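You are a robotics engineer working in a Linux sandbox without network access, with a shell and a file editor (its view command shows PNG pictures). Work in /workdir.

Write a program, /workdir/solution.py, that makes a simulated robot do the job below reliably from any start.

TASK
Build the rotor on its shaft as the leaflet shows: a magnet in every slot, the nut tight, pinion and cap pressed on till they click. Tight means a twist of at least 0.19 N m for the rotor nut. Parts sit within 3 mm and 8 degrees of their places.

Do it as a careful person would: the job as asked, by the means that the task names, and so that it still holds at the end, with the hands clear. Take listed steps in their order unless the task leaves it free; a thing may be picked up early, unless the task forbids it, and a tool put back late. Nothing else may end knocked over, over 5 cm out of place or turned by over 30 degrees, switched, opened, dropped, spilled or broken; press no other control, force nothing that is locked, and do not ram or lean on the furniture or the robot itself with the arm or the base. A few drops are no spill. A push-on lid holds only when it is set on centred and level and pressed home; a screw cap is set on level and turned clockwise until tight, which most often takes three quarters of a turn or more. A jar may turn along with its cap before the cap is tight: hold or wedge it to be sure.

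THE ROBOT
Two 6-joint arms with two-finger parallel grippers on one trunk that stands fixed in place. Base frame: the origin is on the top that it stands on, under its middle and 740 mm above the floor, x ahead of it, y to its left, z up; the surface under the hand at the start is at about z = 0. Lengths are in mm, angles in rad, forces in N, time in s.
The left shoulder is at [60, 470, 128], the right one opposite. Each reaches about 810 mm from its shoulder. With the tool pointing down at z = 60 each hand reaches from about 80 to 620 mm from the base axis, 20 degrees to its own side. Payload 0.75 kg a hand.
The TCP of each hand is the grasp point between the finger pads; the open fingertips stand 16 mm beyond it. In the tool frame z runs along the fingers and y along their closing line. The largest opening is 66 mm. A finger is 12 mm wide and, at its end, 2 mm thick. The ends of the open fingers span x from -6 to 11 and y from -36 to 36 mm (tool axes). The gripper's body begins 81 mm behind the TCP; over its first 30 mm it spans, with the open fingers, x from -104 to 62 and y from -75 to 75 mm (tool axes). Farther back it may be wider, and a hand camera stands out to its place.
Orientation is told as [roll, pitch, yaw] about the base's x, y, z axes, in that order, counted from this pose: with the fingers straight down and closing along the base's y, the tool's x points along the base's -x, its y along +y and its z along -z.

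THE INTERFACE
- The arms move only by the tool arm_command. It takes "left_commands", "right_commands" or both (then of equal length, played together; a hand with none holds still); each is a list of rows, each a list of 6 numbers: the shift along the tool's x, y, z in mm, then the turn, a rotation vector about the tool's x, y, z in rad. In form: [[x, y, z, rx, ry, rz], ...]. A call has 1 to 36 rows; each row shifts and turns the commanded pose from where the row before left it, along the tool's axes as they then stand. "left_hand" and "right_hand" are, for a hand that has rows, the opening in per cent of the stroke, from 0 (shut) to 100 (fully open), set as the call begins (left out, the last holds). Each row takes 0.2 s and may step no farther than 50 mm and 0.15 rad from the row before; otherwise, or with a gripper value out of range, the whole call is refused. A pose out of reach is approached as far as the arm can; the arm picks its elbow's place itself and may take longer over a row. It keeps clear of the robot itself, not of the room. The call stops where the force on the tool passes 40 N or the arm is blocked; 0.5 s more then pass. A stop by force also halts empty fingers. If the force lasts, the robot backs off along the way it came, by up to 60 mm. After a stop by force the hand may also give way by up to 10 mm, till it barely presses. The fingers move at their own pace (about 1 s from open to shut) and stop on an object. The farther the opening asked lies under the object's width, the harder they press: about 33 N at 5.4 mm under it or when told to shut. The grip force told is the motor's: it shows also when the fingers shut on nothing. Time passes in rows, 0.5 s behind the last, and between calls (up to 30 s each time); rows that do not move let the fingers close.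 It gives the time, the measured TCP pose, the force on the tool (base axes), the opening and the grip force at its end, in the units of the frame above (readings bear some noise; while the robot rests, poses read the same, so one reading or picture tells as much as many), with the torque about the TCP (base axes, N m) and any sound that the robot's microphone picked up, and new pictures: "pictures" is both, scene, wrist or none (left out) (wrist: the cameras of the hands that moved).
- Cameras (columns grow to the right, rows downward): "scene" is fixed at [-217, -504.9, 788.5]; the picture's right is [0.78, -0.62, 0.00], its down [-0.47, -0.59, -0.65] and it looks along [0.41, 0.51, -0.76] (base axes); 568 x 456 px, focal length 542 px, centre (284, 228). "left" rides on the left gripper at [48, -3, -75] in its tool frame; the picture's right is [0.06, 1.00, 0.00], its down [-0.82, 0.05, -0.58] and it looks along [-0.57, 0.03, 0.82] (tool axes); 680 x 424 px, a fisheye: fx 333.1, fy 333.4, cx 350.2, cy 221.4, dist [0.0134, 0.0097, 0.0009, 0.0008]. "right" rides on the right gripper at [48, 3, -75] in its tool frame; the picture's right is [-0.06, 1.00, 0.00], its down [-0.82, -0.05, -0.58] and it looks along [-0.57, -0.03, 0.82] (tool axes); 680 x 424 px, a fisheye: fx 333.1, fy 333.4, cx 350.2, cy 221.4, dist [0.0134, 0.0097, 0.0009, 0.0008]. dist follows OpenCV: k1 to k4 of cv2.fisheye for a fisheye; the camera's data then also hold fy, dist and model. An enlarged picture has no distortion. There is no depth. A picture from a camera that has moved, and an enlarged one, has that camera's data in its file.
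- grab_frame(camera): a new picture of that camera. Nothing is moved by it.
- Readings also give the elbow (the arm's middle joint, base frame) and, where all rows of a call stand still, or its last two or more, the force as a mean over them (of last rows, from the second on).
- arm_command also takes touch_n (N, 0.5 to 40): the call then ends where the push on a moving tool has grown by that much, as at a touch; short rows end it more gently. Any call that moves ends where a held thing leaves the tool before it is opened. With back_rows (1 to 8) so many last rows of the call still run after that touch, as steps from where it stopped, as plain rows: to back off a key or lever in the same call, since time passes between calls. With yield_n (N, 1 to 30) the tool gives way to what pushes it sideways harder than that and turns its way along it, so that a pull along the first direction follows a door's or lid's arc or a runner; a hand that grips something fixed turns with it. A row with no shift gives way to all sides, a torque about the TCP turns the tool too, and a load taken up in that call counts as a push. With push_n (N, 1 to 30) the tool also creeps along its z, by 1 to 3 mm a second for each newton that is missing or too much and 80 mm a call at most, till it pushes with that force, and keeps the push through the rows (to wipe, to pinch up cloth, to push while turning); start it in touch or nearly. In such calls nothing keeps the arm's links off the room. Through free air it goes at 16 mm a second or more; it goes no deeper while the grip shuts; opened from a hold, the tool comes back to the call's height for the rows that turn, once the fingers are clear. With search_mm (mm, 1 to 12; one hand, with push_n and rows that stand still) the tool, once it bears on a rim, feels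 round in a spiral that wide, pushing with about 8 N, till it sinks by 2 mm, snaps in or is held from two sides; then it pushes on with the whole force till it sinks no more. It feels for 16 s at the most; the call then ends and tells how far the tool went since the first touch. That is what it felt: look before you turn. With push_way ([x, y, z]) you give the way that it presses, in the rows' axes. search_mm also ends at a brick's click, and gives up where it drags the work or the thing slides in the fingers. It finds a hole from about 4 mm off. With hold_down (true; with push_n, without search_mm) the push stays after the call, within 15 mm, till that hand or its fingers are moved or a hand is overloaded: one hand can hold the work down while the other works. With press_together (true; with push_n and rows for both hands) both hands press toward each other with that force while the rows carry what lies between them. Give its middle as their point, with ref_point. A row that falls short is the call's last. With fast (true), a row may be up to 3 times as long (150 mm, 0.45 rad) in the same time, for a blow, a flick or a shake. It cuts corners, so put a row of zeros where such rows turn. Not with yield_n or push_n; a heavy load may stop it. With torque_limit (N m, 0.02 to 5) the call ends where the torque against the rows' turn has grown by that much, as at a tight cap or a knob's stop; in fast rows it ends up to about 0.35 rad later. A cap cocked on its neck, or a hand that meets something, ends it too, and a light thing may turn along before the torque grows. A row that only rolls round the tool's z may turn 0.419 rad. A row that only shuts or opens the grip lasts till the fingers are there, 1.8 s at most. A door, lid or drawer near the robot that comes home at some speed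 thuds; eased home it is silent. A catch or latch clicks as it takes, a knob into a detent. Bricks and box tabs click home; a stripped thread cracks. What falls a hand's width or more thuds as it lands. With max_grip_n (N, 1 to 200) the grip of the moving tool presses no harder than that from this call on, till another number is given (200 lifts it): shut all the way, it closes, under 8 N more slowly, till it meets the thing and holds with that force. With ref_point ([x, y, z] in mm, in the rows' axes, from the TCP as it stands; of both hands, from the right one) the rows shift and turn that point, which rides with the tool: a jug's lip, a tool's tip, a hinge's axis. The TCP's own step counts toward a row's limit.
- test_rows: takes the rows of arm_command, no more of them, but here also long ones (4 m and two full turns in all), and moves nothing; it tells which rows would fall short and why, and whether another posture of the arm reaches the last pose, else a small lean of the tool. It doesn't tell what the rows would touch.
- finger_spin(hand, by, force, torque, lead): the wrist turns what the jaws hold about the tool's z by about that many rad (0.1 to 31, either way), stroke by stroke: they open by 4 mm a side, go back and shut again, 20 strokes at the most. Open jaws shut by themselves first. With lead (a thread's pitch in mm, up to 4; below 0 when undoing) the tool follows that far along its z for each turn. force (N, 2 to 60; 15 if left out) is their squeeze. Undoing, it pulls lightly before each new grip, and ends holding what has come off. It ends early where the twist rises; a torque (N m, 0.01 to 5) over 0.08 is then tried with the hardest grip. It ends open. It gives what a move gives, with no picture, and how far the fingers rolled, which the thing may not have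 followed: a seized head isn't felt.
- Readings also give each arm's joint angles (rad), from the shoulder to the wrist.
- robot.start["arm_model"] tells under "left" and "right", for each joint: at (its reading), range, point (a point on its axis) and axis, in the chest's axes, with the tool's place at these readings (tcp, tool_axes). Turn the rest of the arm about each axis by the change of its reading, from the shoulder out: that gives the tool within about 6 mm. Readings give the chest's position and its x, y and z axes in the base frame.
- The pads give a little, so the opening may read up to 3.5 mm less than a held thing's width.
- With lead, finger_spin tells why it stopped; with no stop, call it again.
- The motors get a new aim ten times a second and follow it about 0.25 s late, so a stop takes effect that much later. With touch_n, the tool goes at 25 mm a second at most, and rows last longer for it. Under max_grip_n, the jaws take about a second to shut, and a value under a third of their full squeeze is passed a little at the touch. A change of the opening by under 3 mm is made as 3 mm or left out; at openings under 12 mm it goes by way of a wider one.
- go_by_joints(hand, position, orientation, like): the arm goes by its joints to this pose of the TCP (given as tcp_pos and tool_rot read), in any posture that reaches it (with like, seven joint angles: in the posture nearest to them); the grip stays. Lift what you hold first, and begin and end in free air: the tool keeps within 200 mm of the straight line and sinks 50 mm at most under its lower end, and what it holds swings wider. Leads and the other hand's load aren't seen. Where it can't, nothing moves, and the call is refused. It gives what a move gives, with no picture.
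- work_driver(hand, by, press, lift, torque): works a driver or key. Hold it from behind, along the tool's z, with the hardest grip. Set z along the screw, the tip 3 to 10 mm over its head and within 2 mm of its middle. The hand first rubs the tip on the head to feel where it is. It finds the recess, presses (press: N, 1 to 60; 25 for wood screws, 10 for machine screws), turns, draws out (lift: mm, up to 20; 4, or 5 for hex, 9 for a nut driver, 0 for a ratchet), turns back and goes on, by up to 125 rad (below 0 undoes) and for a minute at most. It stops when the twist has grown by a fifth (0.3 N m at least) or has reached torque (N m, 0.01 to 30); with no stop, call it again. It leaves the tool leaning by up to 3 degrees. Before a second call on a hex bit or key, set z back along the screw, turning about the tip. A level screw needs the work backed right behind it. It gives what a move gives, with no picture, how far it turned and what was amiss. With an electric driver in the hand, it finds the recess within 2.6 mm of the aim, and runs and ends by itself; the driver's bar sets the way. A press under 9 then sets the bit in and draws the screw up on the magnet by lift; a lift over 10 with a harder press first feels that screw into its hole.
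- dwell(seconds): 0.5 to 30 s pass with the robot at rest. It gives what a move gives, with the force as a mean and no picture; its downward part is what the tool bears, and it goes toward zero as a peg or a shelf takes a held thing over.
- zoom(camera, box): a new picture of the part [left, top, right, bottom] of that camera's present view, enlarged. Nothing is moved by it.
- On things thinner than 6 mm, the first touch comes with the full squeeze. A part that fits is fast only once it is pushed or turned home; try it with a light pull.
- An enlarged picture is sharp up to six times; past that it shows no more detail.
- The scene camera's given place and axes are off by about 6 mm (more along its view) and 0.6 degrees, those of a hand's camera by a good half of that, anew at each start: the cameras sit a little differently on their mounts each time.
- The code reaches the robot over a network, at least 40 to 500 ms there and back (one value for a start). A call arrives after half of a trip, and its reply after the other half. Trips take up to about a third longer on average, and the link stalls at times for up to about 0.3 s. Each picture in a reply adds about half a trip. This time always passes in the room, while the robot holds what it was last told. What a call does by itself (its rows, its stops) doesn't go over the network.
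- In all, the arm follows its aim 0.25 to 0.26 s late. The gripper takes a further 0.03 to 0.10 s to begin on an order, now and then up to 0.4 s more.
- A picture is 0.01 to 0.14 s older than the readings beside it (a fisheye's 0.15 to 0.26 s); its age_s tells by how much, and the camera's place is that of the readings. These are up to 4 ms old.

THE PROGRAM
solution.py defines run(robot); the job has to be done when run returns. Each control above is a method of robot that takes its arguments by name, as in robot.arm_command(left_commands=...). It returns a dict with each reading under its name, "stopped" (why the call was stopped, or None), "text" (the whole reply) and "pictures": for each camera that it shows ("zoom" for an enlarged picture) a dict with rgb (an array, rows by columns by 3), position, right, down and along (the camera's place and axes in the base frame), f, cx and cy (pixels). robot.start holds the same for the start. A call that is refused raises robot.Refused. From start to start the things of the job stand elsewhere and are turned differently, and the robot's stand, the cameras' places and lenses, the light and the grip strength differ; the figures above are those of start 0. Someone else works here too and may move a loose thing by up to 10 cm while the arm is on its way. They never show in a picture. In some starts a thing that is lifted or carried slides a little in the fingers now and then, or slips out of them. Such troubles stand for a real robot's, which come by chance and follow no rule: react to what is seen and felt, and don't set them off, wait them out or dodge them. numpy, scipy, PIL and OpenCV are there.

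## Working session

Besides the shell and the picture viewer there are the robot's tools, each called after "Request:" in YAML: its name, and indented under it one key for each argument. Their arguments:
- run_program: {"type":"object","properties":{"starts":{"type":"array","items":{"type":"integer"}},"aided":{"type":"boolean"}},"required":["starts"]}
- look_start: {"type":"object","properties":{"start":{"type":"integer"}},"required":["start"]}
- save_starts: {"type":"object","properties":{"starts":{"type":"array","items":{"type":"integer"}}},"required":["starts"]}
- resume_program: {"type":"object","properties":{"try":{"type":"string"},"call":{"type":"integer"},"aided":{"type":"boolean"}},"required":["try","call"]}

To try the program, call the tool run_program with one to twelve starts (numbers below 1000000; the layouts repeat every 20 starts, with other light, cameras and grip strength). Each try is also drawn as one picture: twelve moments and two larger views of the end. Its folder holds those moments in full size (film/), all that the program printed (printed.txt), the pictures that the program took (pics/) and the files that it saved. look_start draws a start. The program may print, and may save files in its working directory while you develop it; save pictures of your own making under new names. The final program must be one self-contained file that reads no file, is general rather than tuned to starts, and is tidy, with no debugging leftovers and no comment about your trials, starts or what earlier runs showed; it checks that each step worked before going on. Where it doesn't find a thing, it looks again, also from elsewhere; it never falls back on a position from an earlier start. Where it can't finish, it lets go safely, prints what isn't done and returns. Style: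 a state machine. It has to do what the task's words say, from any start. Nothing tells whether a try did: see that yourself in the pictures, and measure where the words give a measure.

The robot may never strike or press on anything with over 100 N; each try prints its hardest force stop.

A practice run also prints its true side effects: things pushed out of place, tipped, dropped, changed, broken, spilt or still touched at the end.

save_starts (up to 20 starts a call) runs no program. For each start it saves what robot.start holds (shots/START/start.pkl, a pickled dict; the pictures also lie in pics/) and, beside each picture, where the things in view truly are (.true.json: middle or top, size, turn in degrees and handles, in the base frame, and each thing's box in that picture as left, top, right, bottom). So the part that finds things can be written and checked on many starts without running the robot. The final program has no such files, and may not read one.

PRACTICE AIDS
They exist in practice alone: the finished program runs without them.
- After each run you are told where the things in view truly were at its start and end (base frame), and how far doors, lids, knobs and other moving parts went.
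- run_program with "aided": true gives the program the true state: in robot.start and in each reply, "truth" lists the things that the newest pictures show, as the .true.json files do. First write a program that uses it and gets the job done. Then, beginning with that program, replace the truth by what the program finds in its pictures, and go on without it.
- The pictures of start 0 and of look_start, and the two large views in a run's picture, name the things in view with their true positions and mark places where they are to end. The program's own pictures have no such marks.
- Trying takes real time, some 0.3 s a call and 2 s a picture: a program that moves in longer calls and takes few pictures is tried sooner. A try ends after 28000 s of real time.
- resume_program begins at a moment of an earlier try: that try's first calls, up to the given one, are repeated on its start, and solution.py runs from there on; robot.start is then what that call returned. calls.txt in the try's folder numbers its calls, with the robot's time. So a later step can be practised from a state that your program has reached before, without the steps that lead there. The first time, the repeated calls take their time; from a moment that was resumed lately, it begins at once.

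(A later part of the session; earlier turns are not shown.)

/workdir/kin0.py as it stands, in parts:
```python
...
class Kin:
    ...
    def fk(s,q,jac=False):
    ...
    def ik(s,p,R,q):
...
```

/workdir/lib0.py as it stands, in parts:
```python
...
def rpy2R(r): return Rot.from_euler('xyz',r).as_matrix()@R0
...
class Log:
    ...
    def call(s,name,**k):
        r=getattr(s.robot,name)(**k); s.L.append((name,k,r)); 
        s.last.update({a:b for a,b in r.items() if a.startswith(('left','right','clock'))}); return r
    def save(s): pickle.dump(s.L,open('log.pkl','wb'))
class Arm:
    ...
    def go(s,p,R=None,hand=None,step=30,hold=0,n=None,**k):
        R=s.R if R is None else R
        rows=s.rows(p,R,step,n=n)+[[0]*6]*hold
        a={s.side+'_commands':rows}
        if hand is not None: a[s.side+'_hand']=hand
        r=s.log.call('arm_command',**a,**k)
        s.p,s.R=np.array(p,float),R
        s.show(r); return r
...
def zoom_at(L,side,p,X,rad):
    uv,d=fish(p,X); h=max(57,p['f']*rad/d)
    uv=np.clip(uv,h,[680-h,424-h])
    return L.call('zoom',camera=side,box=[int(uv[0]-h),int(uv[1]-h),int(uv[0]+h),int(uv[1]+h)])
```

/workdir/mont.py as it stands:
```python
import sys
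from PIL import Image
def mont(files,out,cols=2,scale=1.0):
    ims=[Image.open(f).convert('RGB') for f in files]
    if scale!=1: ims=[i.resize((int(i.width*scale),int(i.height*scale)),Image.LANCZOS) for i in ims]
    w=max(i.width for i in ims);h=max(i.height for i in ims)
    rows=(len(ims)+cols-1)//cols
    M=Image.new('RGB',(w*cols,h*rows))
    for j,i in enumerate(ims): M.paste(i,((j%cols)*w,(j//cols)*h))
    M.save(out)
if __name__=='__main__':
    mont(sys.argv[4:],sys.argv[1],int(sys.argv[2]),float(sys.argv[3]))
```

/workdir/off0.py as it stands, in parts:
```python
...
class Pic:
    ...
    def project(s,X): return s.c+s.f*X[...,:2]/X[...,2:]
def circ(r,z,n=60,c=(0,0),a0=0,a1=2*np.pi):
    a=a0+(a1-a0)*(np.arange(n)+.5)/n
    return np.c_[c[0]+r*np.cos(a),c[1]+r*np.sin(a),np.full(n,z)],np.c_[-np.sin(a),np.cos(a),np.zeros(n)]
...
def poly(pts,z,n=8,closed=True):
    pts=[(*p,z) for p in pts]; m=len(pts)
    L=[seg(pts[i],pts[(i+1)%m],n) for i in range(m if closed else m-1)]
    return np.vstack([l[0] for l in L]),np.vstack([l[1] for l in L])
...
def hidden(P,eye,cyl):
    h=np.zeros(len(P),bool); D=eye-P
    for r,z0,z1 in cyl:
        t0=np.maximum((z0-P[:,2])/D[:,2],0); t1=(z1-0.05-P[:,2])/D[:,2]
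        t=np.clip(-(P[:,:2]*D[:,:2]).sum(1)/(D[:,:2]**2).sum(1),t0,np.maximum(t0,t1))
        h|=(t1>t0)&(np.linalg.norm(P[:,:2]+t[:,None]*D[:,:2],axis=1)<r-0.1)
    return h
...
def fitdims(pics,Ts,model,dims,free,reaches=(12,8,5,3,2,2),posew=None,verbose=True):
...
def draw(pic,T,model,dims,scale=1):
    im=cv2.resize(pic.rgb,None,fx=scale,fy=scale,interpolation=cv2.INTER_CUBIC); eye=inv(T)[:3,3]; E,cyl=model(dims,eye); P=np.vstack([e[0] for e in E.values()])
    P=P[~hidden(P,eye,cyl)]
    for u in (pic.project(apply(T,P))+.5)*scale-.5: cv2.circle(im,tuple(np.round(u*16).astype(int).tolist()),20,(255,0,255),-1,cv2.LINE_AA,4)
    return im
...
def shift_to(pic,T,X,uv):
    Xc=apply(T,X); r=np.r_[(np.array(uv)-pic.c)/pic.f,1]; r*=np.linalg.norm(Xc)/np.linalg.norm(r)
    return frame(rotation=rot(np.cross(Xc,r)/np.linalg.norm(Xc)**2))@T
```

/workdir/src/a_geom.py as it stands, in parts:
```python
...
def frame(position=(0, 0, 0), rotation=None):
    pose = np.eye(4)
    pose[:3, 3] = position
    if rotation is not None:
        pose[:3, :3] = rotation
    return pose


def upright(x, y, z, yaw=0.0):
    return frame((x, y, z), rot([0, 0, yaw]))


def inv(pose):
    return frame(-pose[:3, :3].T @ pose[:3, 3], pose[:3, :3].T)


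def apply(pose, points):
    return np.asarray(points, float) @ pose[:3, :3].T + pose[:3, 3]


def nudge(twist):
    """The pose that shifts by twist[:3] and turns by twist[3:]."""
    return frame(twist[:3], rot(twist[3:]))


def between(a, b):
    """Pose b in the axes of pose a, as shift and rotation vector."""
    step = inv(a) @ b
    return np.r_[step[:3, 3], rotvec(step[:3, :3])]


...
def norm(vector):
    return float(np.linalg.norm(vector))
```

View /tmp/b.png

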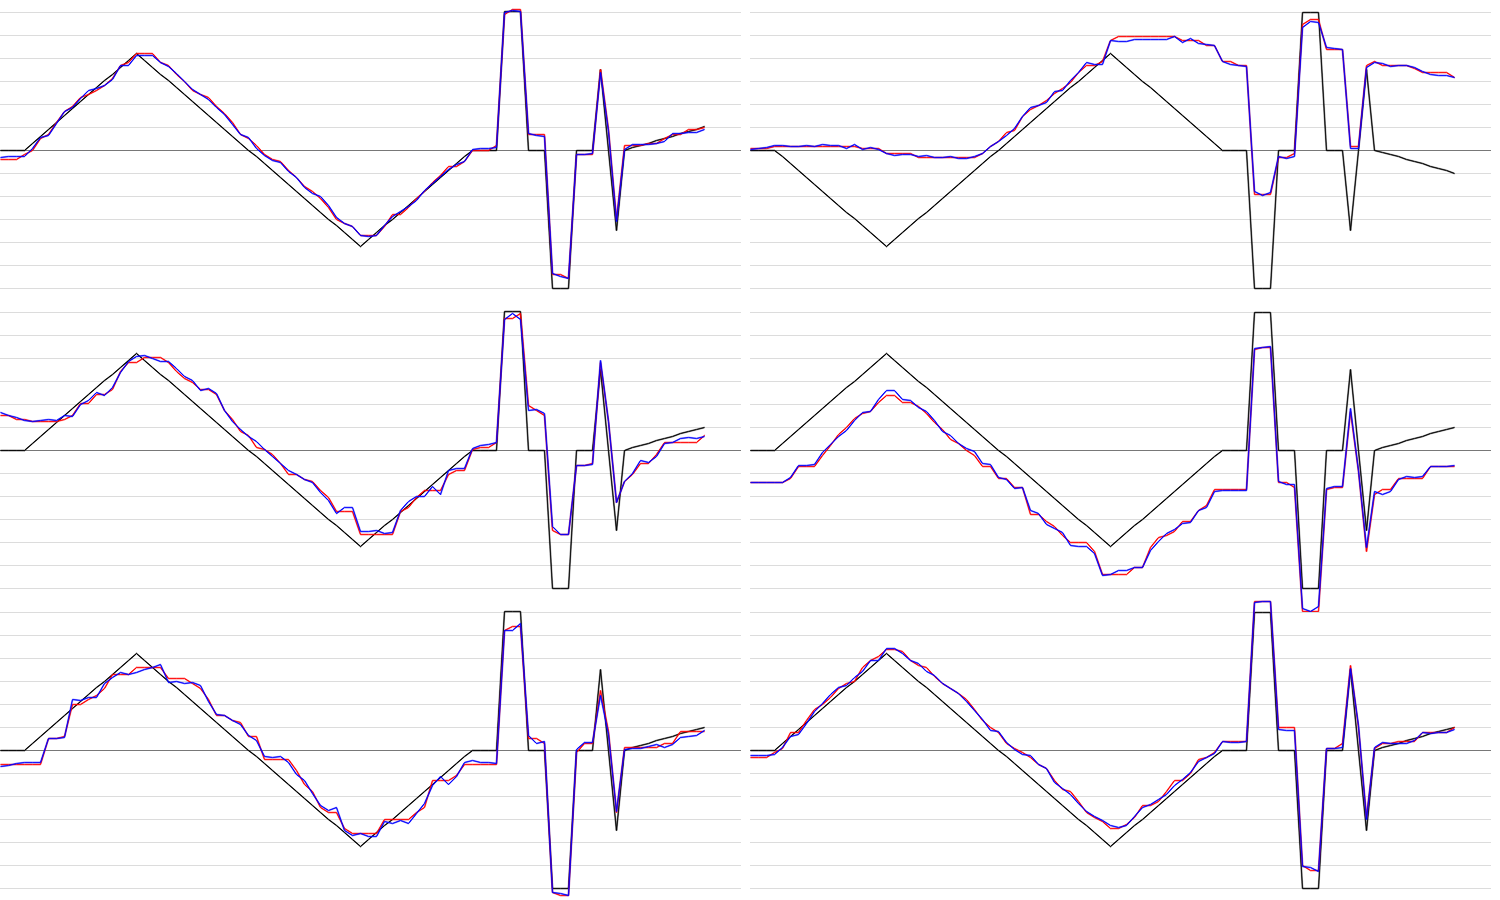

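View /tmp/a.png

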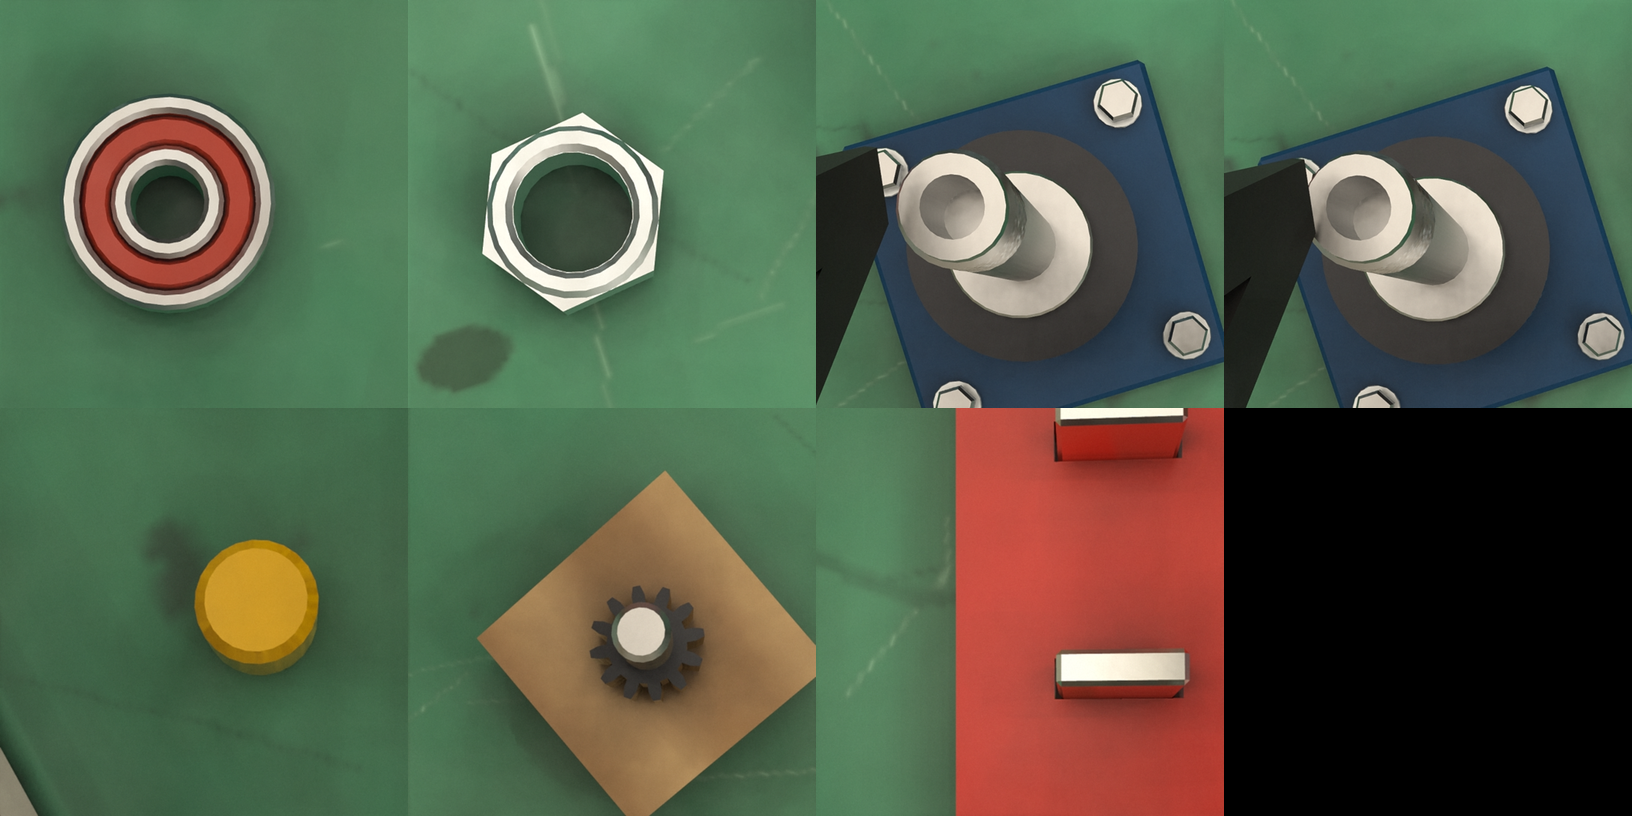

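```bash
cd /workdir; python3 - <<'E'
import pickle,glob,numpy as np,cv2
from kin0 import *
np.set_printoptions(suppress=True, precision=1, linewidth=200)
D='runs/005_start14'
L=pickle.load(open(D+'/log.pkl','rb')); K=Kin(L[0][2],'right')
q0,out=pickle.load(open(D+'/q.pkl','rb'))
p,R,J=K.fk(q0,True); u=np.array([p[0]-60,p[1]+470,0]);u/=np.linalg.norm(u); B=np.array([u,[-u[1],u[0],0],[0,0,1]])
print(B@J[:3])
for i,o in enumerate(out):
    if i<4 or 44<i<60: continue
    print(i,f'{(o[0]-q0)[0]*1e3:4.0f}',(o[1]-q0)*1e3,'e',(o[2]-o[0])*1e3,B@(K.fk(o[2])[0]-K.fk(o[0])[0]))
E
```

```text
[[   0.    42.  -211.2    0.  -199.8    0. ]
 [ 471.3   -0.     0.   199.6    0.    -0.1]
 [   0.  -471.3 -299.8    0.1    0.1   -0. ]]
4    3 [ -0.1   1.6  12.2 -14.2  -6.1   0.8] e [ -2.5   5.    9.3 -17.1  -8.2  -1.8] [-0.1 -4.6 -5.1]
5    6 [  4.9   1.6  12.2 -12.2  -6.1   7.8] e [ -0.5   7.5   6.7 -18.1 -11.6   0. ] [ 1.2 -3.9 -5.5]
6    9 [ 6.9  1.6 12.2 -7.2  4.9  7.8] e [ -2.5  10.4   4.3 -15.9  -4.1  -2.3] [ 0.4 -4.3 -6.2]
7   12 [11.9  1.6 12.2 -7.2  4.9 12.8] e [ -0.5  13.9   0.8 -18.8  -7.1  -0.3] [ 1.9 -4.  -6.8]
8   15 [16.9  1.6 13.2 -7.2  5.9 17.8] e [  1.6  16.4  -0.  -21.1  -9.8   1.8] [ 2.7 -3.4 -7.7]
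9   18 [18.9  1.6 15.2 -2.2 19.9 19.8] e [  0.4  20.6  -3.6 -18.9   3.8   2.3] [ 0.9 -3.6 -8.5]
10   21 [22.9  1.6 20.2  1.8 19.9 22.8] e [  1.4  23.1  -1.4 -18.4   0.3   3. ] [  1.2  -3.  -10.3]
11   24 [23.9  1.6 20.2  6.8 21.9 26.8] e [  1.7  25.9  -2.6 -18.2  -1.    3.3] [  1.9  -2.8 -11.3]
12   27 [25.9  1.6 24.2  9.8 23.9 28.8] e [ -0.3  27.7  -2.  -18.3  -4.2   1.2] [  2.5  -3.8 -12.3]
13   30 [27.9  1.6 24.2 13.8 26.9 29.8] e [ -1.8  32.2  -6.4 -17.2  -1.2   1.6] [  3.   -4.2 -13. ]
14   33 [30.9  0.6 26.2 15.8 32.9 35.8] e [ -2.4  33.3  -5.9 -16.7  -1.6   0.9] [  3.1  -4.3 -13.6]
15   36 [36.9  0.6 34.2 16.8 32.9 38.8] e [  0.9  37.1  -2.4 -19.5  -2.5   3. ] [  2.6  -3.4 -16.4]
16   39 [37.9  0.6 38.2 20.8 32.9 40.8] e [ -2.1  39.3  -0.5 -17.1  -6.   -0.1] [  3.   -4.3 -17.9]
17   42 [41.9 -1.4 38.2 23.8 35.9 43.8] e [ -1.1  40.3  -1.5 -16.3  -8.1   2. ] [  3.7  -3.6 -18. ]
18   39 [41.9 -1.4 40.2 23.8 35.9 43.8] e [  2.   36.7   2.1 -13.   -4.2   5.1] [  1.9  -1.6 -17.4]
19   36 [41.9 -1.4 40.2 20.8 35.9 42.8] e [  4.9  34.    3.9 -14.3   0.    6. ] [  0.5  -0.6 -16.7]
20   33 [37.9 -1.4 40.2 20.8 35.9 38.8] e [  4.8  31.2   5.6 -11.5   4.2   5.9] [ -0.8  -0.1 -15.8]
21   30 [36.9 -3.4 38.2 18.8 30.9 36.8] e [  6.3  27.2   8.7 -11.3  -0.5   7.5] [ -0.8   0.6 -15. ]
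22   27 [32.9 -3.4 34.2 15.8 30.9 35.8] e [  6.1  24.4   8.5 -10.4   3.    7.3] [ -1.5   0.7 -13.7]
23   24 [29.9 -3.4 31.2 11.8 30.9 31.8] e [  5.9  20.7   8.1 -11.2   5.    8.2] [ -1.9   0.4 -11.9]
24   21 [25.9 -3.4 29.2  8.8 28.9 28.8] e [  5.4  17.9   9.1 -13.1   8.3   7.8] [ -2.9  -0.2 -10.8]
25   18 [23.9 -3.4 26.2  4.8 26.9 26.8] e [  6.1  15.2   8.  -11.7  10.2   8.7] [-3.2  0.4 -9.3]
26   15 [22.9 -3.4 26.2  2.8 21.9 24.8] e [  6.8  11.2  11.7 -12.1   6.2   9.5] [-3.3  0.7 -8.6]
27   12 [18.9 -3.4 24.2 -0.2 14.9 21.8] e [  6.5   8.4  12.4 -11.5   3.6   9.3] [-3.   0.7 -7.6]
28    9 [15.9 -3.4 17.2 -2.2 14.9 17.8] e [ 6.3  6.   8.4 -9.7  6.   8.2] [-2.8  1.  -5.3]
29    6 [11.9 -1.4 13.2 -7.2 12.9 12.8] e [  5.1   4.5   6.2 -11.7   6.8   7.2] [-2.5  0.  -3.9]
30    3 [ 6.9  1.6  8.2 -7.2 11.9  9.8] e [ 3.5  4.7  5.8 -9.3  8.   5.7] [-2.6 -0.2 -3.9]
31    0 [  4.9   3.6   6.2 -12.2   5.9   7.8] e [  5.6   3.7   6.  -12.1   6.2   8. ] [-2.4  0.2 -3.5]
32   -3 [  1.9   7.6   1.2 -12.2   5.9   2.8] e [ 3.8  3.3  6.5 -9.7  7.1  6.2] [-2.7 -0.2 -3.5]
33   -6 [ -2.1   8.6   0.2 -16.2  -4.1   0.8] e [  3.5   3.3   6.1 -10.8   3.3   6.2] [-1.8 -0.5 -3.4]
34   -9 [ -4.1  14.6  -1.8 -16.2  -4.1  -1.2] e [ 4.4  5.6  6.1 -7.3  5.9  7.2] [-2.2  0.7 -4.5]
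35  -12 [ -5.1  17.6  -5.8 -28.2  -4.1  -3.2] e [  6.5   6.3   6.  -14.5   9.    9.7] [-2.8  0.2 -4.8]
36  -15 [ -9.1  19.6 -10.8 -28.2  -4.1  -6.2] e [  5.6   4.5   6.2 -12.6   9.7   8.9] [-3.1  0.2 -3.9]
37  -18 [-12.1  21.6 -10.8 -31.2  -9.1  -8.2] e [  6.1   2.8   7.2 -14.3   7.3   9.8] [-2.9  0.1 -3.4]
38  -21 [-16.1  24.6 -12.8 -33.2 -15.1 -13.2] e [  4.8   4.3   8.4 -13.3   7.9   6.7] [-3.2 -0.3 -4.5]
39  -24 [-18.1  26.6 -13.8 -37.2 -18.1 -17.2] e [  5.2   1.7   9.7 -12.    5.3   7.4] [-3.   0.2 -3.7]
40  -27 [-21.1  29.6 -17.8 -40.2 -25.1 -18.2] e [  6.8   3.1   8.6 -14.3   3.1   7.5] [-2.3  0.5 -4. ]
41  -30 [-25.1  33.6 -20.8 -40.2 -27.1 -22.2] e [  5.8   3.8   8.1 -11.8   3.8   6.7] [-2.3  0.5 -4.2]
42  -33 [-30.1  36.6 -26.8 -40.2 -27.1 -27.2] e [ 3.6  5.1  5.5 -8.7  7.9  6.4] [-2.6  0.1 -4.1]
43  -36 [-32.1  36.6 -26.8 -44.2 -34.1 -29.2] e [ 3.9  1.  11.1 -8.8  0.8  7.3] [-2.5  0.2 -3.8]
44  -39 [-33.1  38.6 -26.8 -54.2 -36.1 -31.2] e [  5.9  -1.8  14.2 -15.5   1.7   8.2] [-3.4 -0.1 -3.3]
60    0 [ -0.1  38.6   1.2 -17.2  -6.1   3.8] e [  0.4  37.3   2.  -17.6  -5.4   3.1] [  1.9  -3.3 -18.2]
61    0 [ -0.1  36.6   1.2 -17.2  -6.1   3.8] e [  0.6  36.8   2.5 -17.5  -5.3   3.3] [  1.7  -3.2 -18.1]
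62    0 [  1.9  36.6   3.2 -17.2  -6.1   3.8] e [  0.9  36.2   3.5 -17.5  -5.7   3.6] [  1.6  -3.1 -18.1]
63   60 [ 58.9 -19.4  57.2  43.8  51.9  64.8] e [ -0.2  41.8  -3.4 -15.9  -7.8   4.1] [  4.3  -3.  -18. ]
64   60 [ 60.9 -19.4  57.2  44.8  53.9  64.8] e [  0.5  40.3  -0.6 -15.5  -8.2   4.7] [  3.7  -2.7 -18.1]
65   60 [ 60.9 -19.4  59.2  44.8  53.9  64.8] e [  0.2  41.6  -3.3 -14.9  -5.    4.5] [  3.7  -2.7 -17.9]
66    0 [  6.9  -3.4  19.2 -14.2   4.9   9.8] e [  7.3  -2.8  17.  -13.9   6.4   8.8] [-5.   0.6 -3.7]
67    0 [  6.9  -3.4  17.2 -14.2   4.9   9.8] e [  6.1  -3.7  17.7 -15.    2.8   8.7] [-4.5 -0.1 -3.5]
68    0 [  6.9  -1.4  15.2 -16.2   2.9   9.8] e [  6.1  -2.9  15.7 -15.    3.9   8.6] [-4.2 -0.2 -3.3]
69  -60 [-54.1  54.6 -34.8 -70.2 -62.1 -50.2] e [ 6.1 -6.9 26.6 -8.8 -2.   9.2] [-5.3  1.6 -4.7]
70  -60 [-54.1  56.6 -36.8 -70.2 -63.1 -52.2] e [  4.8  -4.   23.3 -10.   -2.4   9. ] [-4.5  0.7 -5.1]
71  -60 [-56.1  56.6 -36.8 -70.2 -63.1 -52.2] e [ 4.  -4.4 23.1 -8.2 -3.4  7.1] [-4.3  0.6 -4.9]
72    0 [ -2.1  43.6  -6.8 -17.2  -1.1   0.8] e [ -2.   44.4  -6.7 -16.6   0.    0.6] [  2.9  -4.2 -19. ]
73    0 [ -2.1  43.6  -6.8 -16.2   2.9   0.8] e [ -1.8  44.3  -6.8 -15.8   3.1   0.6] [  2.3  -4.  -18.9]
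74    0 [ -2.1  43.6  -5.8 -16.2   2.9   2.8] e [ -1.5  43.7  -6.1 -15.8   3.1   1. ] [  2.1  -3.8 -18.8]
75   35 [34.9  1.6 38.2 16.8 25.9 36.8] e [ -1.5  35.9   3.9 -17.  -11.2   0.6] [  2.9  -4.  -17.7]
76    0 [ 8.9  1.6 12.2 -9.2  7.9  9.8] e [ 8.3  0.8 12.5 -8.8  6.8 10.5] [-4.   2.1 -4.1]
77  -35 [-30.1  36.6 -22.8 -44.2 -27.1 -29.2] e [ 4.1  1.1 12.1 -7.4  8.5  5. ] [-4.2  0.6 -4.2]
78    0 [  1.9  38.6 -13.8 -19.2   0.9   0.8] e [  0.2  38.2 -13.6 -18.1   0.1   0.9] [  4.2  -3.5 -14. ]
79    1 [  1.9  36.6 -10.8 -17.2   0.9   2.8] e [  1.5  38.5 -11.1 -20.2  -0.2   2.2] [  3.8  -3.3 -14.9]
80    2 [  1.9  36.6  -5.8 -17.2   0.9   2.8] e [  0.2  38.2  -6.7 -20.1  -1.5   0.8] [  3.1  -3.9 -16. ]
81    3 [  2.9  36.6  -5.8 -12.2   0.9   3.8] e [ -0.4  39.8  -8.6 -15.7  -1.6  -0. ] [  3.6  -3.3 -16.2]
82    4 [  2.9  36.6  -1.8 -12.2   0.9   3.8] e [ -1.3  40.8  -6.9 -15.6  -1.5  -1. ] [  3.2  -3.7 -17.2]
83    5 [  4.9  35.6   3.2 -12.2   2.9   3.8] e [ -1.1  40.8  -2.1 -16.8  -4.   -0.8] [  2.6  -3.9 -18.6]
84    6 [  6.9  33.6   3.2 -12.2   2.9   7.8] e [  1.1  40.1  -2.8 -17.6  -3.6   1.4] [  2.7  -3.  -18. ]
85    7 [ 6.9 33.6  3.2 -7.2  7.9  7.8] e [  0.3  39.9  -1.8 -14.4  -1.4   0.3] [  2.1  -2.7 -18.2]
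86    8 [ 8.9 33.6  3.2 -7.2  7.9  7.8] e [ -0.6  40.4  -2.6 -15.4  -2.1  -0.6] [  2.4  -3.3 -18.2]
87    9 [ 8.9 33.6  3.2 -7.2  7.9  7.8] e [ -1.4  41.2  -4.  -16.4  -2.5  -1.4] [  2.8  -3.9 -18.2]
88   10 [ 9.9 31.6  6.2 -7.2  7.9  9.8] e [ -1.   41.6  -4.3 -16.7  -1.7  -1. ] [  2.7  -3.8 -18.2]
```

```bash
cd /workdir; cat > solution.py <<'E'
import sys,os; sys.path.insert(0,'/workdir')
from lib0 import *; from kin0 import Kin
def run(robot):
    so=sys.stdout; sys.stdout=open('out.txt','w')
    L=Log(robot); A=Arm(L,'left'); B=Arm(L,'right')
    def look(A,X,dist,yaw,pitch,rad,up=0):
        R=Rot.from_euler('z',yaw).as_matrix()@rpy2R([0,pitch,0]); tcp=np.array(X)-R@[-dist*.3+up,0,dist]
        A.go(tcp+[0,0,50],R)
        r=A.go(tcp,R,hold=2,pictures='wrist')
        zoom_at(L,A.side,r['pictures'][A.side],X,rad)
        A.go(tcp+[0,0,50],R)
    A.go([250,300,200],rpy2R([0,0,0]))
    look(A,[303,228,5],75,-0.9,-0.5,28,15)
    look(A,[204,196,5],75,-0.9,-0.5,28,15)
    A.go([200,150,200],rpy2R([0,0,-1]))
    look(A,[203,-2,100],50,-1.0,-0.7,28,15)
    A.go([200,100,220],rpy2R([0,0,0]))
    A.go([250,350,220],rpy2R([0,0,0]))
    B.go([250,-300,200],rpy2R([0,0,0]))
    look(B,[288,-181,10],75,1.0,-0.5,28,15)
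    look(B,[220,-161,40],65,1.0,-0.6,35,15)
    look(B,[110,-264,20],65,np.radians(109),-0.5,28,15)
    B.go([200,-150,190],rpy2R([0,0,1]))
    r=B.go([203,-2,175],rpy2R([0,0,1]),pictures='wrist')
    K=Kin(robot.start,'right')
    qr=lambda:np.array(L.last['right_joint angles'])[[0,1,3,4,5,6]]
    q0=K.ik(B.p,B.R,qr())
    def goq(q,**k):
        r=B.go(*K.fk(q),**k); L.L[-1][1]['q']=q; L.call('zoom',camera='right',box=[230,10,470,250])
    x=0
    for d in [0,0]+[2]*12+[-2]*16:
        x+=d; goq(q0+x*1e-3*np.array([1,0,1,-1,-1,1]))
    for j in range(6):
        for d in (50,0,-50,0):
            q=q0.copy(); q[j]+=d*1e-3*(1 if j!=1 else .8); goq(q)
    for d in (-.6,-1.2,-1.8,-2.4,-1.2,0,.6,1.2,1.8,2.4,3.0,1.8,.9,0):
        q=q0.copy(); q[5]-=d; goq(q)
    L.save(); sys.stdout.close(); sys.stdout=so
E
```

```text
(no output)
```

Request:
run_program:
  starts: [14]

```text
start 14: the program ran to its end; ended at 138 s after 167 calls; force stops 0; side effects: none; picture: runs/006_start14/film.png
truly, at the start (base frame, mm): brass end ring middle [104.0, 97.0, 4.0], turned -141.0 degrees; brass end ring middle [77.0, 239.0, 4.0], turned 156.0 degrees; slotted rotor core middle [201.0, 90.0, 10.0], turned 156.0 degrees; slotted rotor core middle [198.0, 263.0, 10.0], turned -161.0 degrees; rotor magnet middle [0.0, -150.0, 16.0], turned -71.0 degrees; rotor magnet middle [12.0, -184.0, 16.0], turned -71.0 degrees; rotor magnet middle [24.0, -218.0, 16.0], turned -71.0 degrees; rotor magnet middle [36.0, -252.0, 16.0], turned -71.0 degrees; rotor magnet middle [48.0, -286.0, 16.0], turned -71.0 degrees; rotor magnet middle [60.0, -320.0, 16.0], turned -71.0 degrees; rotor magnet middle [62.0, -128.0, 16.0], turned -71.0 degrees; rotor magnet middle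 [74.0, -162.0, 16.0], turned -71.0 degrees; rotor magnet middle [86.0, -196.0, 16.0], turned -71.0 degrees; rotor magnet middle [98.0, -230.0, 16.0], turned -71.0 degrees; rotor magnet middle [110.0, -264.0, 16.0], turned -71.0 degrees; rotor magnet middle [122.0, -298.0, 16.0], turned -71.0 degrees
truly, at the end (base frame, mm): brass end ring middle [104.0, 97.0, 4.0], turned -141.0 degrees; brass end ring middle [77.0, 239.0, 4.0], turned 156.0 degrees; slotted rotor core middle [201.0, 90.0, 10.0], turned 156.0 degrees; slotted rotor core middle [198.0, 263.0, 10.0], turned -161.0 degrees; rotor magnet middle [0.0, -150.0, 16.0], turned -71.0 degrees; rotor magnet middle [12.0, -184.0, 16.0], turned -71.0 degrees; rotor magnet middle [24.0, -218.0, 16.0], turned -71.0 degrees; rotor magnet middle [36.0, -252.0, 16.0], turned -71.0 degrees; rotor magnet middle [48.0, -286.0, 16.0], turned -71.0 degrees; rotor magnet middle [60.0, -320.0, 16.0], turned -71.0 degrees; rotor magnet middle [62.0, -128.0, 16.0], turned -71.0 degrees; rotor magnet middle [74.0, -162.0, 16.0], turned -71.0 degrees; rotor magnet middle [86.0, -196.0, 16.0], turned -71.0 degrees; rotor magnet middle [98.0, -230.0, 16.0], turned -71.0 degrees; rotor magnet middle [110.0, -264.0, 16.0], turned -71.0 degrees; rotor magnet middle [122.0, -298.0, 16.0], turned -71.0 degrees
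```

```bash
cd /workdir; D=$(ls -d runs/* | tail -1);  python3 - <<'E'
import pickle,glob,numpy as np,cv2
D=sorted(glob.glob('runs/*'))[-1]
L=pickle.load(open(D+'/log.pkl','rb'))
print([i for i,(n,k,r) in enumerate(L) if n=='zoom'][:8],[(i,[l for l in r['text'].split('\n') if 'reach' in l]) for i,(n,k,r) in enumerate(L) if 'reach' in r['text']])
E
python3 mont.py /tmp/a.png 3 0.7 $(ls $D/pics/*zoom.png | head -6)
```

```text
[4, 8, 13, 20, 24, 28, 33, 35] []
```

View /tmp/a.png

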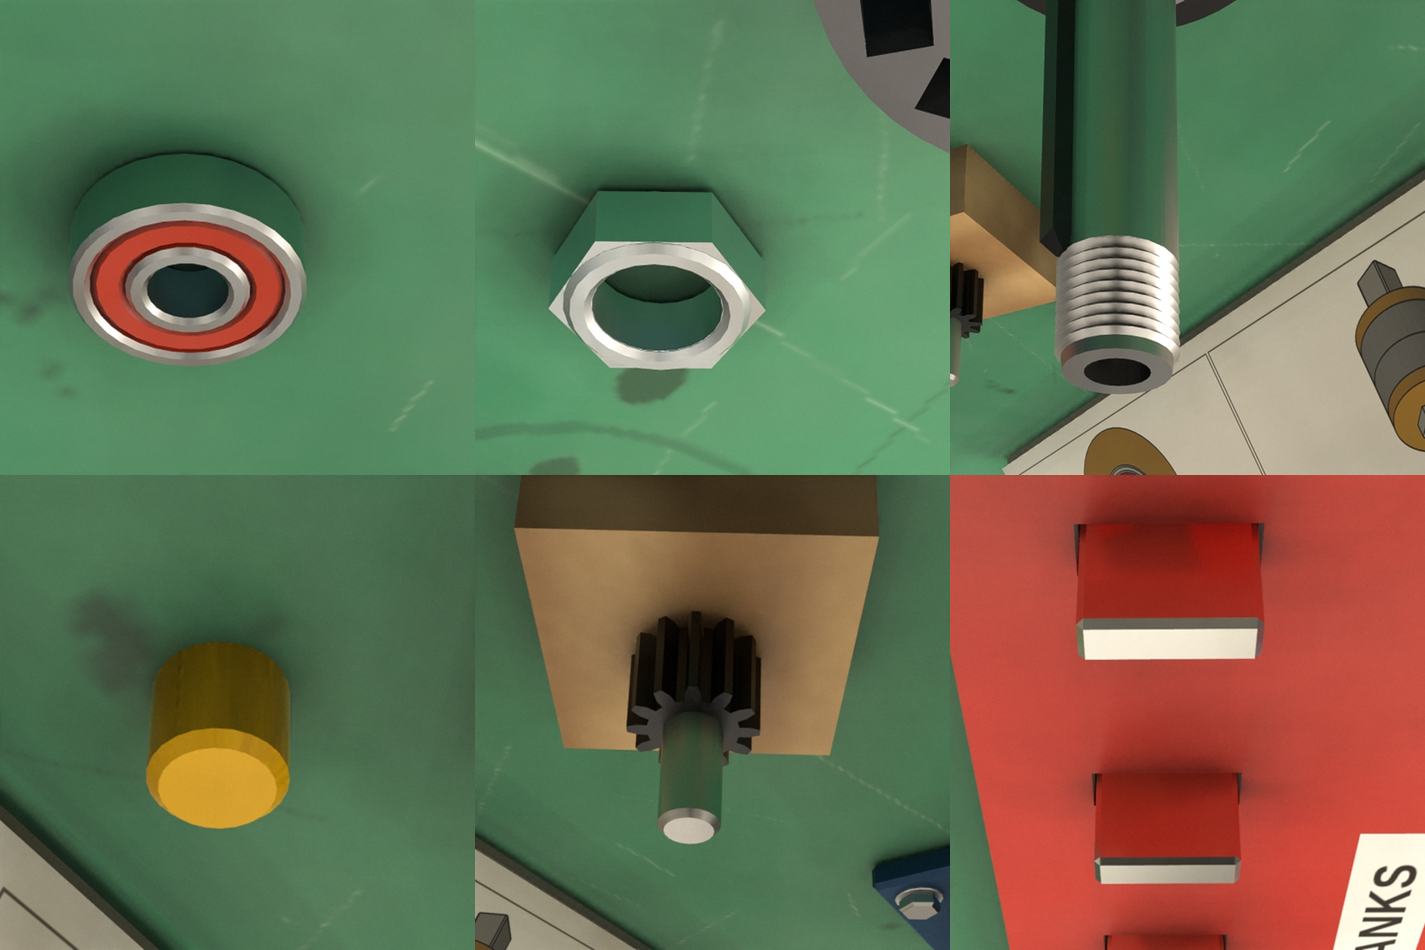

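```bash
cd /workdir; cat > /tmp/g3.py <<'E'
import sys,json; sys.path.insert(0,'/workdir')
from off0 import *
from kin0 import *
L=pickle.load(open('/workdir/runs/006_start14/log.pkl','rb')); K=Kin(L[0][2],'right')
def fix(d,eye):
    a=d['a'];E={}
    E['plate']=poly([(a,a),(-a,a),(-a,-a),(a,-a)],d['zp'],14)
    for sx in(-1,1):
        for sy in(-1,1): E[f'w{sx}{sy}']=circ(d['rw'],d['zw'],16,(32*sx,32*sy))
    E['ped']=circ(d['rp'],d['zped'],50)
    E['top']=circ(d['rt'],d['zt'],30); E['hole']=circ(d['rh'],d['zt'],24)
    return E,[(d['rp'],0,d['zped']),(d['rc'],0,d['zc']),(8.2,0,d['zt']-1.2)]
d=pickle.load(open('/tmp/fix.pkl','rb'))[1]
W=upright(203,-2,0,np.pi)
def coarse(p,T,rng=90):
    eye=inv(T)[:3,3];E,cyl=fix(d,eye);P=np.vstack([e[0] for e in E.values()]);Tn=np.vstack([e[1] for e in E.values()]);k=~hidden(P,eye,cyl);P=P[k];Tn=Tn[k]
    g=cv2.GaussianBlur(p.img,(0,0),2.5); gx=cv2.Sobel(g,cv2.CV_32F,1,0)/8;gy=cv2.Sobel(g,cv2.CV_32F,0,1)/8
    m=gx**2+gy**2;i=m.argmax(2)[...,None];gx=np.take_along_axis(gx,i,2)[...,0];gy=np.take_along_axis(gy,i,2)[...,0];m=np.hypot(gx,gy)+2;gx/=m;gy/=m
    best=(-1,)
    for a in np.arange(-9,9.1,3):
      for sc in(-8,0,8):
        T2=T@upright(0,0,sc,np.radians(a)); uv=p.project(apply(T2,P));t=p.project(apply(T2,P+.1*Tn))-uv;t/=np.linalg.norm(t,axis=1)[:,None]
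        s=np.arange(-rng,rng+1,4);S=0
        U=np.clip(uv[:,0,None,None].round().astype(int)+s[None,None,:],0,679);V=np.clip(uv[:,1,None,None].round().astype(int)+s[None,:,None],0,679)
        S=np.abs(gx[V,U]*t[:,1,None,None]-gy[V,U]*t[:,0,None,None]).mean(0); iy,ix=np.unravel_index(S.argmax(),S.shape)
        if S.max()>best[0]: best=(S.max(),shift_to(p,T2,[0,0,10],p.project(apply(T2,[0,0,10]))+[s[ix],s[iy]]))
    return best[1]
Err=np.eye(4);out=[];first=True
for i,(n,k,r) in enumerate(L):
    if n=='zoom' and 'q' in L[i-1][1]:
        p=Pic(r['pictures']['zoom']); T=inv(p.pose@Err)@W
        if first or i>140: T=coarse(p,T)
        Ts,_=fitdims([p],[T],fix,d,[],reaches=(20,14,8,5,3,2),verbose=False); first=False
        Err=inv(p.pose)@W@inv(Ts[0]); m=L[i-1][2]
        out.append(dict(i=i,cam=p.pose,true=W@inv(Ts[0]),q=L[i-1][1]['q'],qr=np.array(m['right_joint angles'])[[0,1,3,4,5,6]],tcp=frame(m['right_tcp_pos'],rpy2R(m['right_tool_rot']))))
        if len(out) in(1,60,66): save([draw(p,Ts[0],fix,d)],f'/tmp/c{len(out)}.png',scale=.5)
pickle.dump(out,open('/tmp/steps.pkl','wb'))
E
time python3 /tmp/g3.py; cat > /tmp/g4.py <<'E'
import sys,json; sys.path.insert(0,'/workdir')
from off0 import *
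from kin0 import *
np.set_printoptions(suppress=True, precision=1, linewidth=200)
L=pickle.load(open('/workdir/runs/006_start14/log.pkl','rb')); K=Kin(L[0][2],'right')
out=pickle.load(open('/tmp/steps.pkl','rb'))
M=np.array([between(out[0]['tcp'],o['tcp']@inv(o['tcp'])@out[0]['tcp']@inv(o['tcp'])@o['cam']) for o in out]); mount=nudge(M.mean(0)); 
mount=inv(out[0]['tcp'])@out[0]['cam']
q0=out[0]['q']
for j,o in enumerate(out):
    t=o['true']@inv(mount); c=o['cam']@inv(mount)
    qt=K.ik(t[:3,3],t[:3,:3],o['q']); qc=K.ik(c[:3,3],c[:3,:3],o['q'])
    if j==0: e0=qt-qc; t0=qt; print(e0*1e3)
    print(j,((o['q']-q0)*1e3).round().astype(int),'true',(qt-t0)*1e3 if j<54 else '','t-cam',(qt-qc-e0)*1e3,'t-qr',(qt-o['qr']-e0)*1e3 if j<14 else '')
E
python3 /tmp/g4.py; python3 mont.py /tmp/a.png 3 1 /tmp/c1.png /tmp/c60.png /tmp/c66.png
```

```text
[ 11.5  56.5 -64.4 -62.6  28.   -6.4]
0 [0 0 0 0 0 0] true [0. 0. 0. 0. 0. 0.] t-cam [0. 0. 0. 0. 0. 0.] t-qr [-1.3 -1.  -0.2  0.6  1.6 -0.3]
1 [0 0 0 0 0 0] true [ 0.2  0.4 -1.1 -0.1  0.3  0.1] t-cam [ 0.1  0.2 -0.5 -0.   0.3  0.2] t-qr [-1.1 -0.6 -0.4  0.5 -0.1 -0.2]
2 [ 2  0  2 -2 -2  2] true [ 1.8  2.6 -2.8 -0.1  0.8  1.8] t-cam [ 0.  -1.6  1.5  0.3 -0.2  0.2] t-qr [-1.6  0.6 -0.1  0.5  0.3 -0.5]
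3 [ 4  0  4 -4 -4  4] true [ 5.   5.1 -4.9 -6.6  1.1  4.6] t-cam [-0.5 -0.5  1.2  0.9 -0.2 -0.3] t-qr [-1.3 -0.8 -0.1  1.   0.6 -1.8]
4 [ 6  0  6 -6 -6  6] true [ 5.7  5.7 -5.8 -7.   1.3  5.2] t-cam [-0.3 -0.4  1.   0.5 -0.1 -0.2] t-qr [-0.6 -0.3 -1.1  0.5  0.9 -1.2]
5 [ 8  0  8 -8 -8  8] true [ 7.9  8.4 -6.2 -7.1  1.1  7.2] t-cam [-0.4 -0.6  1.   0.3 -0.4 -0.5] t-qr [-0.4  0.4  0.6  0.5  0.7 -0.1]
6 [ 10   0  10 -10 -10  10] true [ 8.4  8.9 -6.6 -7.1  1.   7.7] t-cam [-0.5 -0.6  1.1  0.3 -0.3 -0.5] t-qr [-1.9 -0.1  0.2  0.5  0.6 -1.7]
7 [ 12   0  12 -12 -12  12] true [ 13.4  11.4  -7.  -13.6   0.1  12.1] t-cam [-0.3 -0.4  0.   0.8  0.4 -0.3] t-qr [-1.9  0.5 -0.2  1.   1.7 -0.2]
8 [ 14   0  14 -14 -14  14] true [ 14.1  11.9  -7.2 -14.1  -1.5  13. ] t-cam [-0.4 -0.5  0.3  0.3  0.2 -0.4] t-qr [-1.2 -1.  -0.4  0.5  2.1 -1.3]
9 [ 16   0  16 -16 -16  16] true [ 15.4  12.3  -6.9 -14.1  -3.3  14.5] t-cam [-0.6 -0.3  0.4  0.4  0.1 -0.5] t-qr [-1.9 -0.7 -0.2  0.5  1.3 -1.8]
10 [ 18   0  18 -18 -18  18] true [ 19.4  12.7  -6.4 -20.8  -5.1  19. ] t-cam [-0.9 -0.5  1.   1.2 -0.3 -0.7] t-qr [-0.9 -0.3  0.4  0.8  1.4 -2.4]
11 [ 20   0  20 -20 -20  20] true [ 21.6  12.9  -4.  -21.8  -7.5  21.5] t-cam [-1.3 -0.5  0.8  0.3 -0.1 -1.2] t-qr [-2.7 -0.1 -1.2  1.8  1.  -1.8]
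12 [ 22   0  22 -22 -22  22] true [ 22.4  13.2  -3.7 -21.9  -7.8  22.3] t-cam [-1.4 -0.3  0.3  0.3  0.2 -1.3] t-qr [-1.9  0.2 -0.9  1.7  0.8 -3. ]
13 [ 24   0  24 -24 -24  24] true [ 24.3  13.5  -0.  -21.9 -11.6  24.4] t-cam [-1.2 -0.8 -1.4  0.8  1.8 -1.3] t-qr [-2.1 -1.4 -0.3  1.7  1.9 -1.9]
14 [ 22   0  22 -22 -22  22] true [ 24.4  13.8   3.3 -21.9 -13.9  24.5] t-cam [-1.3 -0.7  1.1  0.8 -0.  -1.3] t-qr 
15 [ 20   0  20 -20 -20  20] true [ 24.5  14.    3.  -22.  -12.4  24.5] t-cam [-1.1 -0.5  0.5  0.8  0.3 -1.2] t-qr 
16 [ 18   0  18 -18 -18  18] true [ 24.4  14.2   2.6 -22.1 -12.1  24.4] t-cam [-1.  -0.8  1.   0.8  0.1 -1.2] t-qr 
17 [ 16   0  16 -16 -16  16] true [ 24.2  14.2   2.5 -22.1  -8.9  23.2] t-cam [-1.  -0.8  1.2  0.5 -0.7 -0.8] t-qr 
18 [ 14   0  14 -14 -14  14] true [ 21.3  14.4   2.1 -19.4  -9.9  20.9] t-cam [-0.7 -0.4 -0.1  0.5  0.6 -0.5] t-qr 
19 [ 12   0  12 -12 -12  12] true [ 19.6  14.4   2.5 -19.4 -10.2  18.8] t-cam [-0.5 -0.8  1.   0.4 -0.4 -0.4] t-qr 
20 [ 10   0  10 -10 -10  10] true [ 19.4  14.5   2.3 -19.3 -10.3  18.7] t-cam [-0.5 -0.7  0.9  0.4 -0.3 -0.4] t-qr 
21 [ 8  0  8 -8 -8  8] true [ 14.8  14.7   0.6 -11.4  -4.2  13.2] t-cam [-0.7 -0.9  1.3  0.1 -0.4 -0.3] t-qr 
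22 [ 6  0  6 -6 -6  6] true [ 14.2  15.   -4.1 -11.   -1.3  12.4] t-cam [-0.7 -0.6  0.7  0.4 -0.1 -0.3] t-qr 
23 [ 4  0  4 -4 -4  4] true [ 12.   15.2  -7.2 -10.9   2.1  10.1] t-cam [-0.2 -0.4  0.4  0.3  0.1  0. ] t-qr 
24 [ 2  0  2 -2 -2  2] true [11.2 15.5 -8.1 -7.4  2.3  8.4] t-cam [-0.6  0.1 -0.4  0.8  0.4 -0.2] t-qr 
25 [0 0 0 0 0 0] true [ 9.3 15.6 -8.8 -7.2  3.   6.3] t-cam [ 0.3 -0.6  0.5  0.4  0.3  0.4] t-qr 
26 [-2  0 -2  2  2 -2] true [ 8.4 15.7 -9.9 -7.2  3.4  5.3] t-cam [ 0.4 -0.7  0.9  0.3 -0.   0.3] t-qr 
27 [-4  0 -4  4  4 -4] true [  5.7  15.9 -10.5  -3.9   3.6   2.2] t-cam [-0.2 -0.1 -0.7  0.3  0.8  0.1] t-qr 
28 [-6  0 -6  6  6 -6] true [  3.6  15.9 -11.2  -3.9   5.3   0.3] t-cam [ 0.1 -0.7  0.5  0.4  0.5  0.4] t-qr 
29 [-8  0 -8  8  8 -8] true [  2.6  16.  -13.5  -0.7   8.2  -1. ] t-cam [-0.3 -0.3  1.   0.3 -0.2  0.1] t-qr 
30 [50  0  0  0  0  0] true [ 48.8  16.1 -14.3   0.1   8.4   2. ] t-cam [-2.8 -0.4  0.9  1.5 -0.3 -2.2] t-qr 
31 [0 0 0 0 0 0] true [ 11.6  16.3 -14.8  -2.2   8.9   3.4] t-cam [ 2.6 -0.6  1.1  0.2 -0.4  0.1] t-qr 
32 [-50   0   0   0   0   0] true [-37.3  16.8 -15.9  -6.9   6.2   5. ] t-cam [ 3.7  0.7 -1.3 -0.1  1.3  1.6] t-qr 
33 [0 0 0 0 0 0] true [ -0.9  16.9 -15.6  -4.6   4.4   3.8] t-cam [-3.4  0.4 -0.6  0.9  0.2  0.1] t-qr 
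34 [ 0 40  0  0  0  0] true [  2.5  47.1 -17.4  -5.    7.    3.7] t-cam [ 0.3 -2.4 -1.2 -0.1  1.5  0.4] t-qr 
35 [0 0 0 0 0 0] true [  2.5  49.5 -18.   -4.7   7.6   3.7] t-cam [ 0.1  0.2 -1.2  0.4  1.1  0.1] t-qr 
36 [  0 -40   0   0   0   0] true [  2.6  11.1 -16.4  -1.6   6.3   3.8] t-cam [-0.2  1.7  0.4  0.6 -0.2 -0.3] t-qr 
37 [0 0 0 0 0 0] true [  2.9   8.6 -16.1  -2.1   0.6   4.2] t-cam [-0.9 -5.9  0.9  1.6 -5.8 -0.5] t-qr 
38 [ 0  0 50  0  0  0] true [ 4.  15.3 16.  -3.9  7.8  4.9] t-cam [ 0.3 -0.9 -0.9  0.   0.7  0.8] t-qr 
39 [0 0 0 0 0 0] true [ 4.  15.9 -7.3 -3.9  8.4  4.7] t-cam [-0.4 -0.3  0.5 -0.7  1.2  0.1] t-qr 
40 [  0   0 -50   0   0   0] true [  4.1  16.6 -47.7  -2.5   7.1   4.9] t-cam [-0.2  2.  -3.2  0.6  2.7  0. ] t-qr 
41 [0 0 0 0 0 0] true [  4.1  16.2 -16.1  -2.5   5.6   4.8] t-cam [-0.4  0.4 -2.6  0.4  0.6 -0.1] t-qr 
42 [ 0  0  0 50  0  0] true [  4.4  16.1 -11.1  43.1   3.4   5.5] t-cam [ 0.2 -1.   0.6 -0.3  0.5  1.4] t-qr 
43 [0 0 0 0 0 0] true [ 4.2 16.  -9.5  1.3  2.9  4.9] t-cam [-0.2 -1.4  2.4  1.5 -1.1  0. ] t-qr 
44 [  0   0   0 -50   0   0] true [  4.   15.9  -8.9 -45.4   2.6   4.4] t-cam [-0.4 -1.   1.4  2.  -0.3 -0.9] t-qr 
45 [0 0 0 0 0 0] true [  4.2  16.   -9.2 -10.7   2.9   5.1] t-cam [-0.4  0.1 -0.4 -4.9  0.4 -0.3] t-qr 
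46 [ 0  0  0  0 50  0] true [ 4.3 15.3 -5.6 -3.4 47.2  4.9] t-cam [ 0.  -0.6  1.8  0.  -7.9 -0.1] t-qr 
47 [0 0 0 0 0 0] true [  4.3  56.5 -76.7  -2.9  63.6   0.8] t-cam [ -0.6  39.7 -67.4   1.   56.5  -4.9] t-qr 
48 [  0   0   0   0 -50   0] true [  0.1  56.3 -76.7   3.4  13.6  -1.7] t-cam [ -4.3  39.1 -65.8   6.4  53.3  -6.6] t-qr 
49 [0 0 0 0 0 0] true [ 4.5 16.6 -9.9 -2.5 -4.9  5.2] t-cam [-0.4  0.2 -0.9  0.5 -5.8 -0.3] t-qr 
50 [ 0  0  0  0  0 50] true [  4.6  16.7 -11.1  -2.6   6.2  46.4] t-cam [-0.4  0.9 -2.3  0.4  1.6 -0.6] t-qr 
51 [0 0 0 0 0 0] true [  4.8  16.8 -12.   -1.6   6.2   6.7] t-cam [ 0.  -0.4  0.1 -0.6  0.5  2. ] t-qr 
52 [  0   0   0   0   0 -50] true [  4.8  16.7 -11.5  -5.3   2.8 -36.1] t-cam [ 0.  -0.7  0.9 -2.7 -0.3  6.9] t-qr 
53 [0 0 0 0 0 0] true [  4.8  16.9 -11.8  -1.9   5.4  -3.4] t-cam [-0.1  0.2 -0.4  0.2  0.3 -0.4] t-qr 
54 [  0   0   0   0   0 600] true  t-cam [-1.6  2.2 -3.1  1.2  3.7 -3.9] t-qr 
55 [   0    0    0    0    0 1200] true  t-cam [-2.7  4.7 -7.9  3.4  7.4 -4. ] t-qr 
56 [   0    0    0    0    0 1800] true  t-cam [-19.2 -16.4  25.   26.2 -17.6 -25.4] t-qr 
57 [   0    0    0    0    0 2400] true  t-cam [-15.  -29.1  46.1  21.6 -33.4 -11.7] t-qr 
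58 [   0    0    0    0    0 1200] true  t-cam [-2.7  4.2 -7.   3.6  6.9  3.4] t-qr 
59 [0 0 0 0 0 0] true  t-cam [ 14.  -27.6  46.5 -18.2 -35.3  20. ] t-qr 
60 [   0    0    0    0    0 -600] true  t-cam [-0.4 -4.6  6.7 -1.5 -3.9  6.7] t-qr 
61 [    0     0     0     0     0 -1200] true  t-cam [ 15.5   5.6  -9.9 -20.1   9.   16.1] t-qr 
62 [    0     0     0     0     0 -1800] true  t-cam [ 18.3  -7.5  10.4 -23.4  -4.6  19.1] t-qr 
63 [    0     0     0     0     0 -2400] true  t-cam [ 12.3 -14.9  22.7 -15.3 -14.9  15.7] t-qr 
64 [    0     0     0     0     0 -3000] true  t-cam [-5.  -3.9  7.6  9.8 -8.9 -2.9] t-qr 
65 [    0     0     0     0     0 -1800] true  t-cam [-3.1 -7.9 12.5  2.9 -8.8 -6.2] t-qr 
66 [   0    0    0    0    0 -900] true  t-cam [-16.6 -18.9  30.7  22.3 -25.6 -21. ] t-qr 
67 [0 0 0 0 0 0] true  t-cam [ -4.3 -37.3  62.    5.1 -49.8  -6.3] t-qr 
real	0m9.167s
user	0m8.938s
sys	0m0.210s
```

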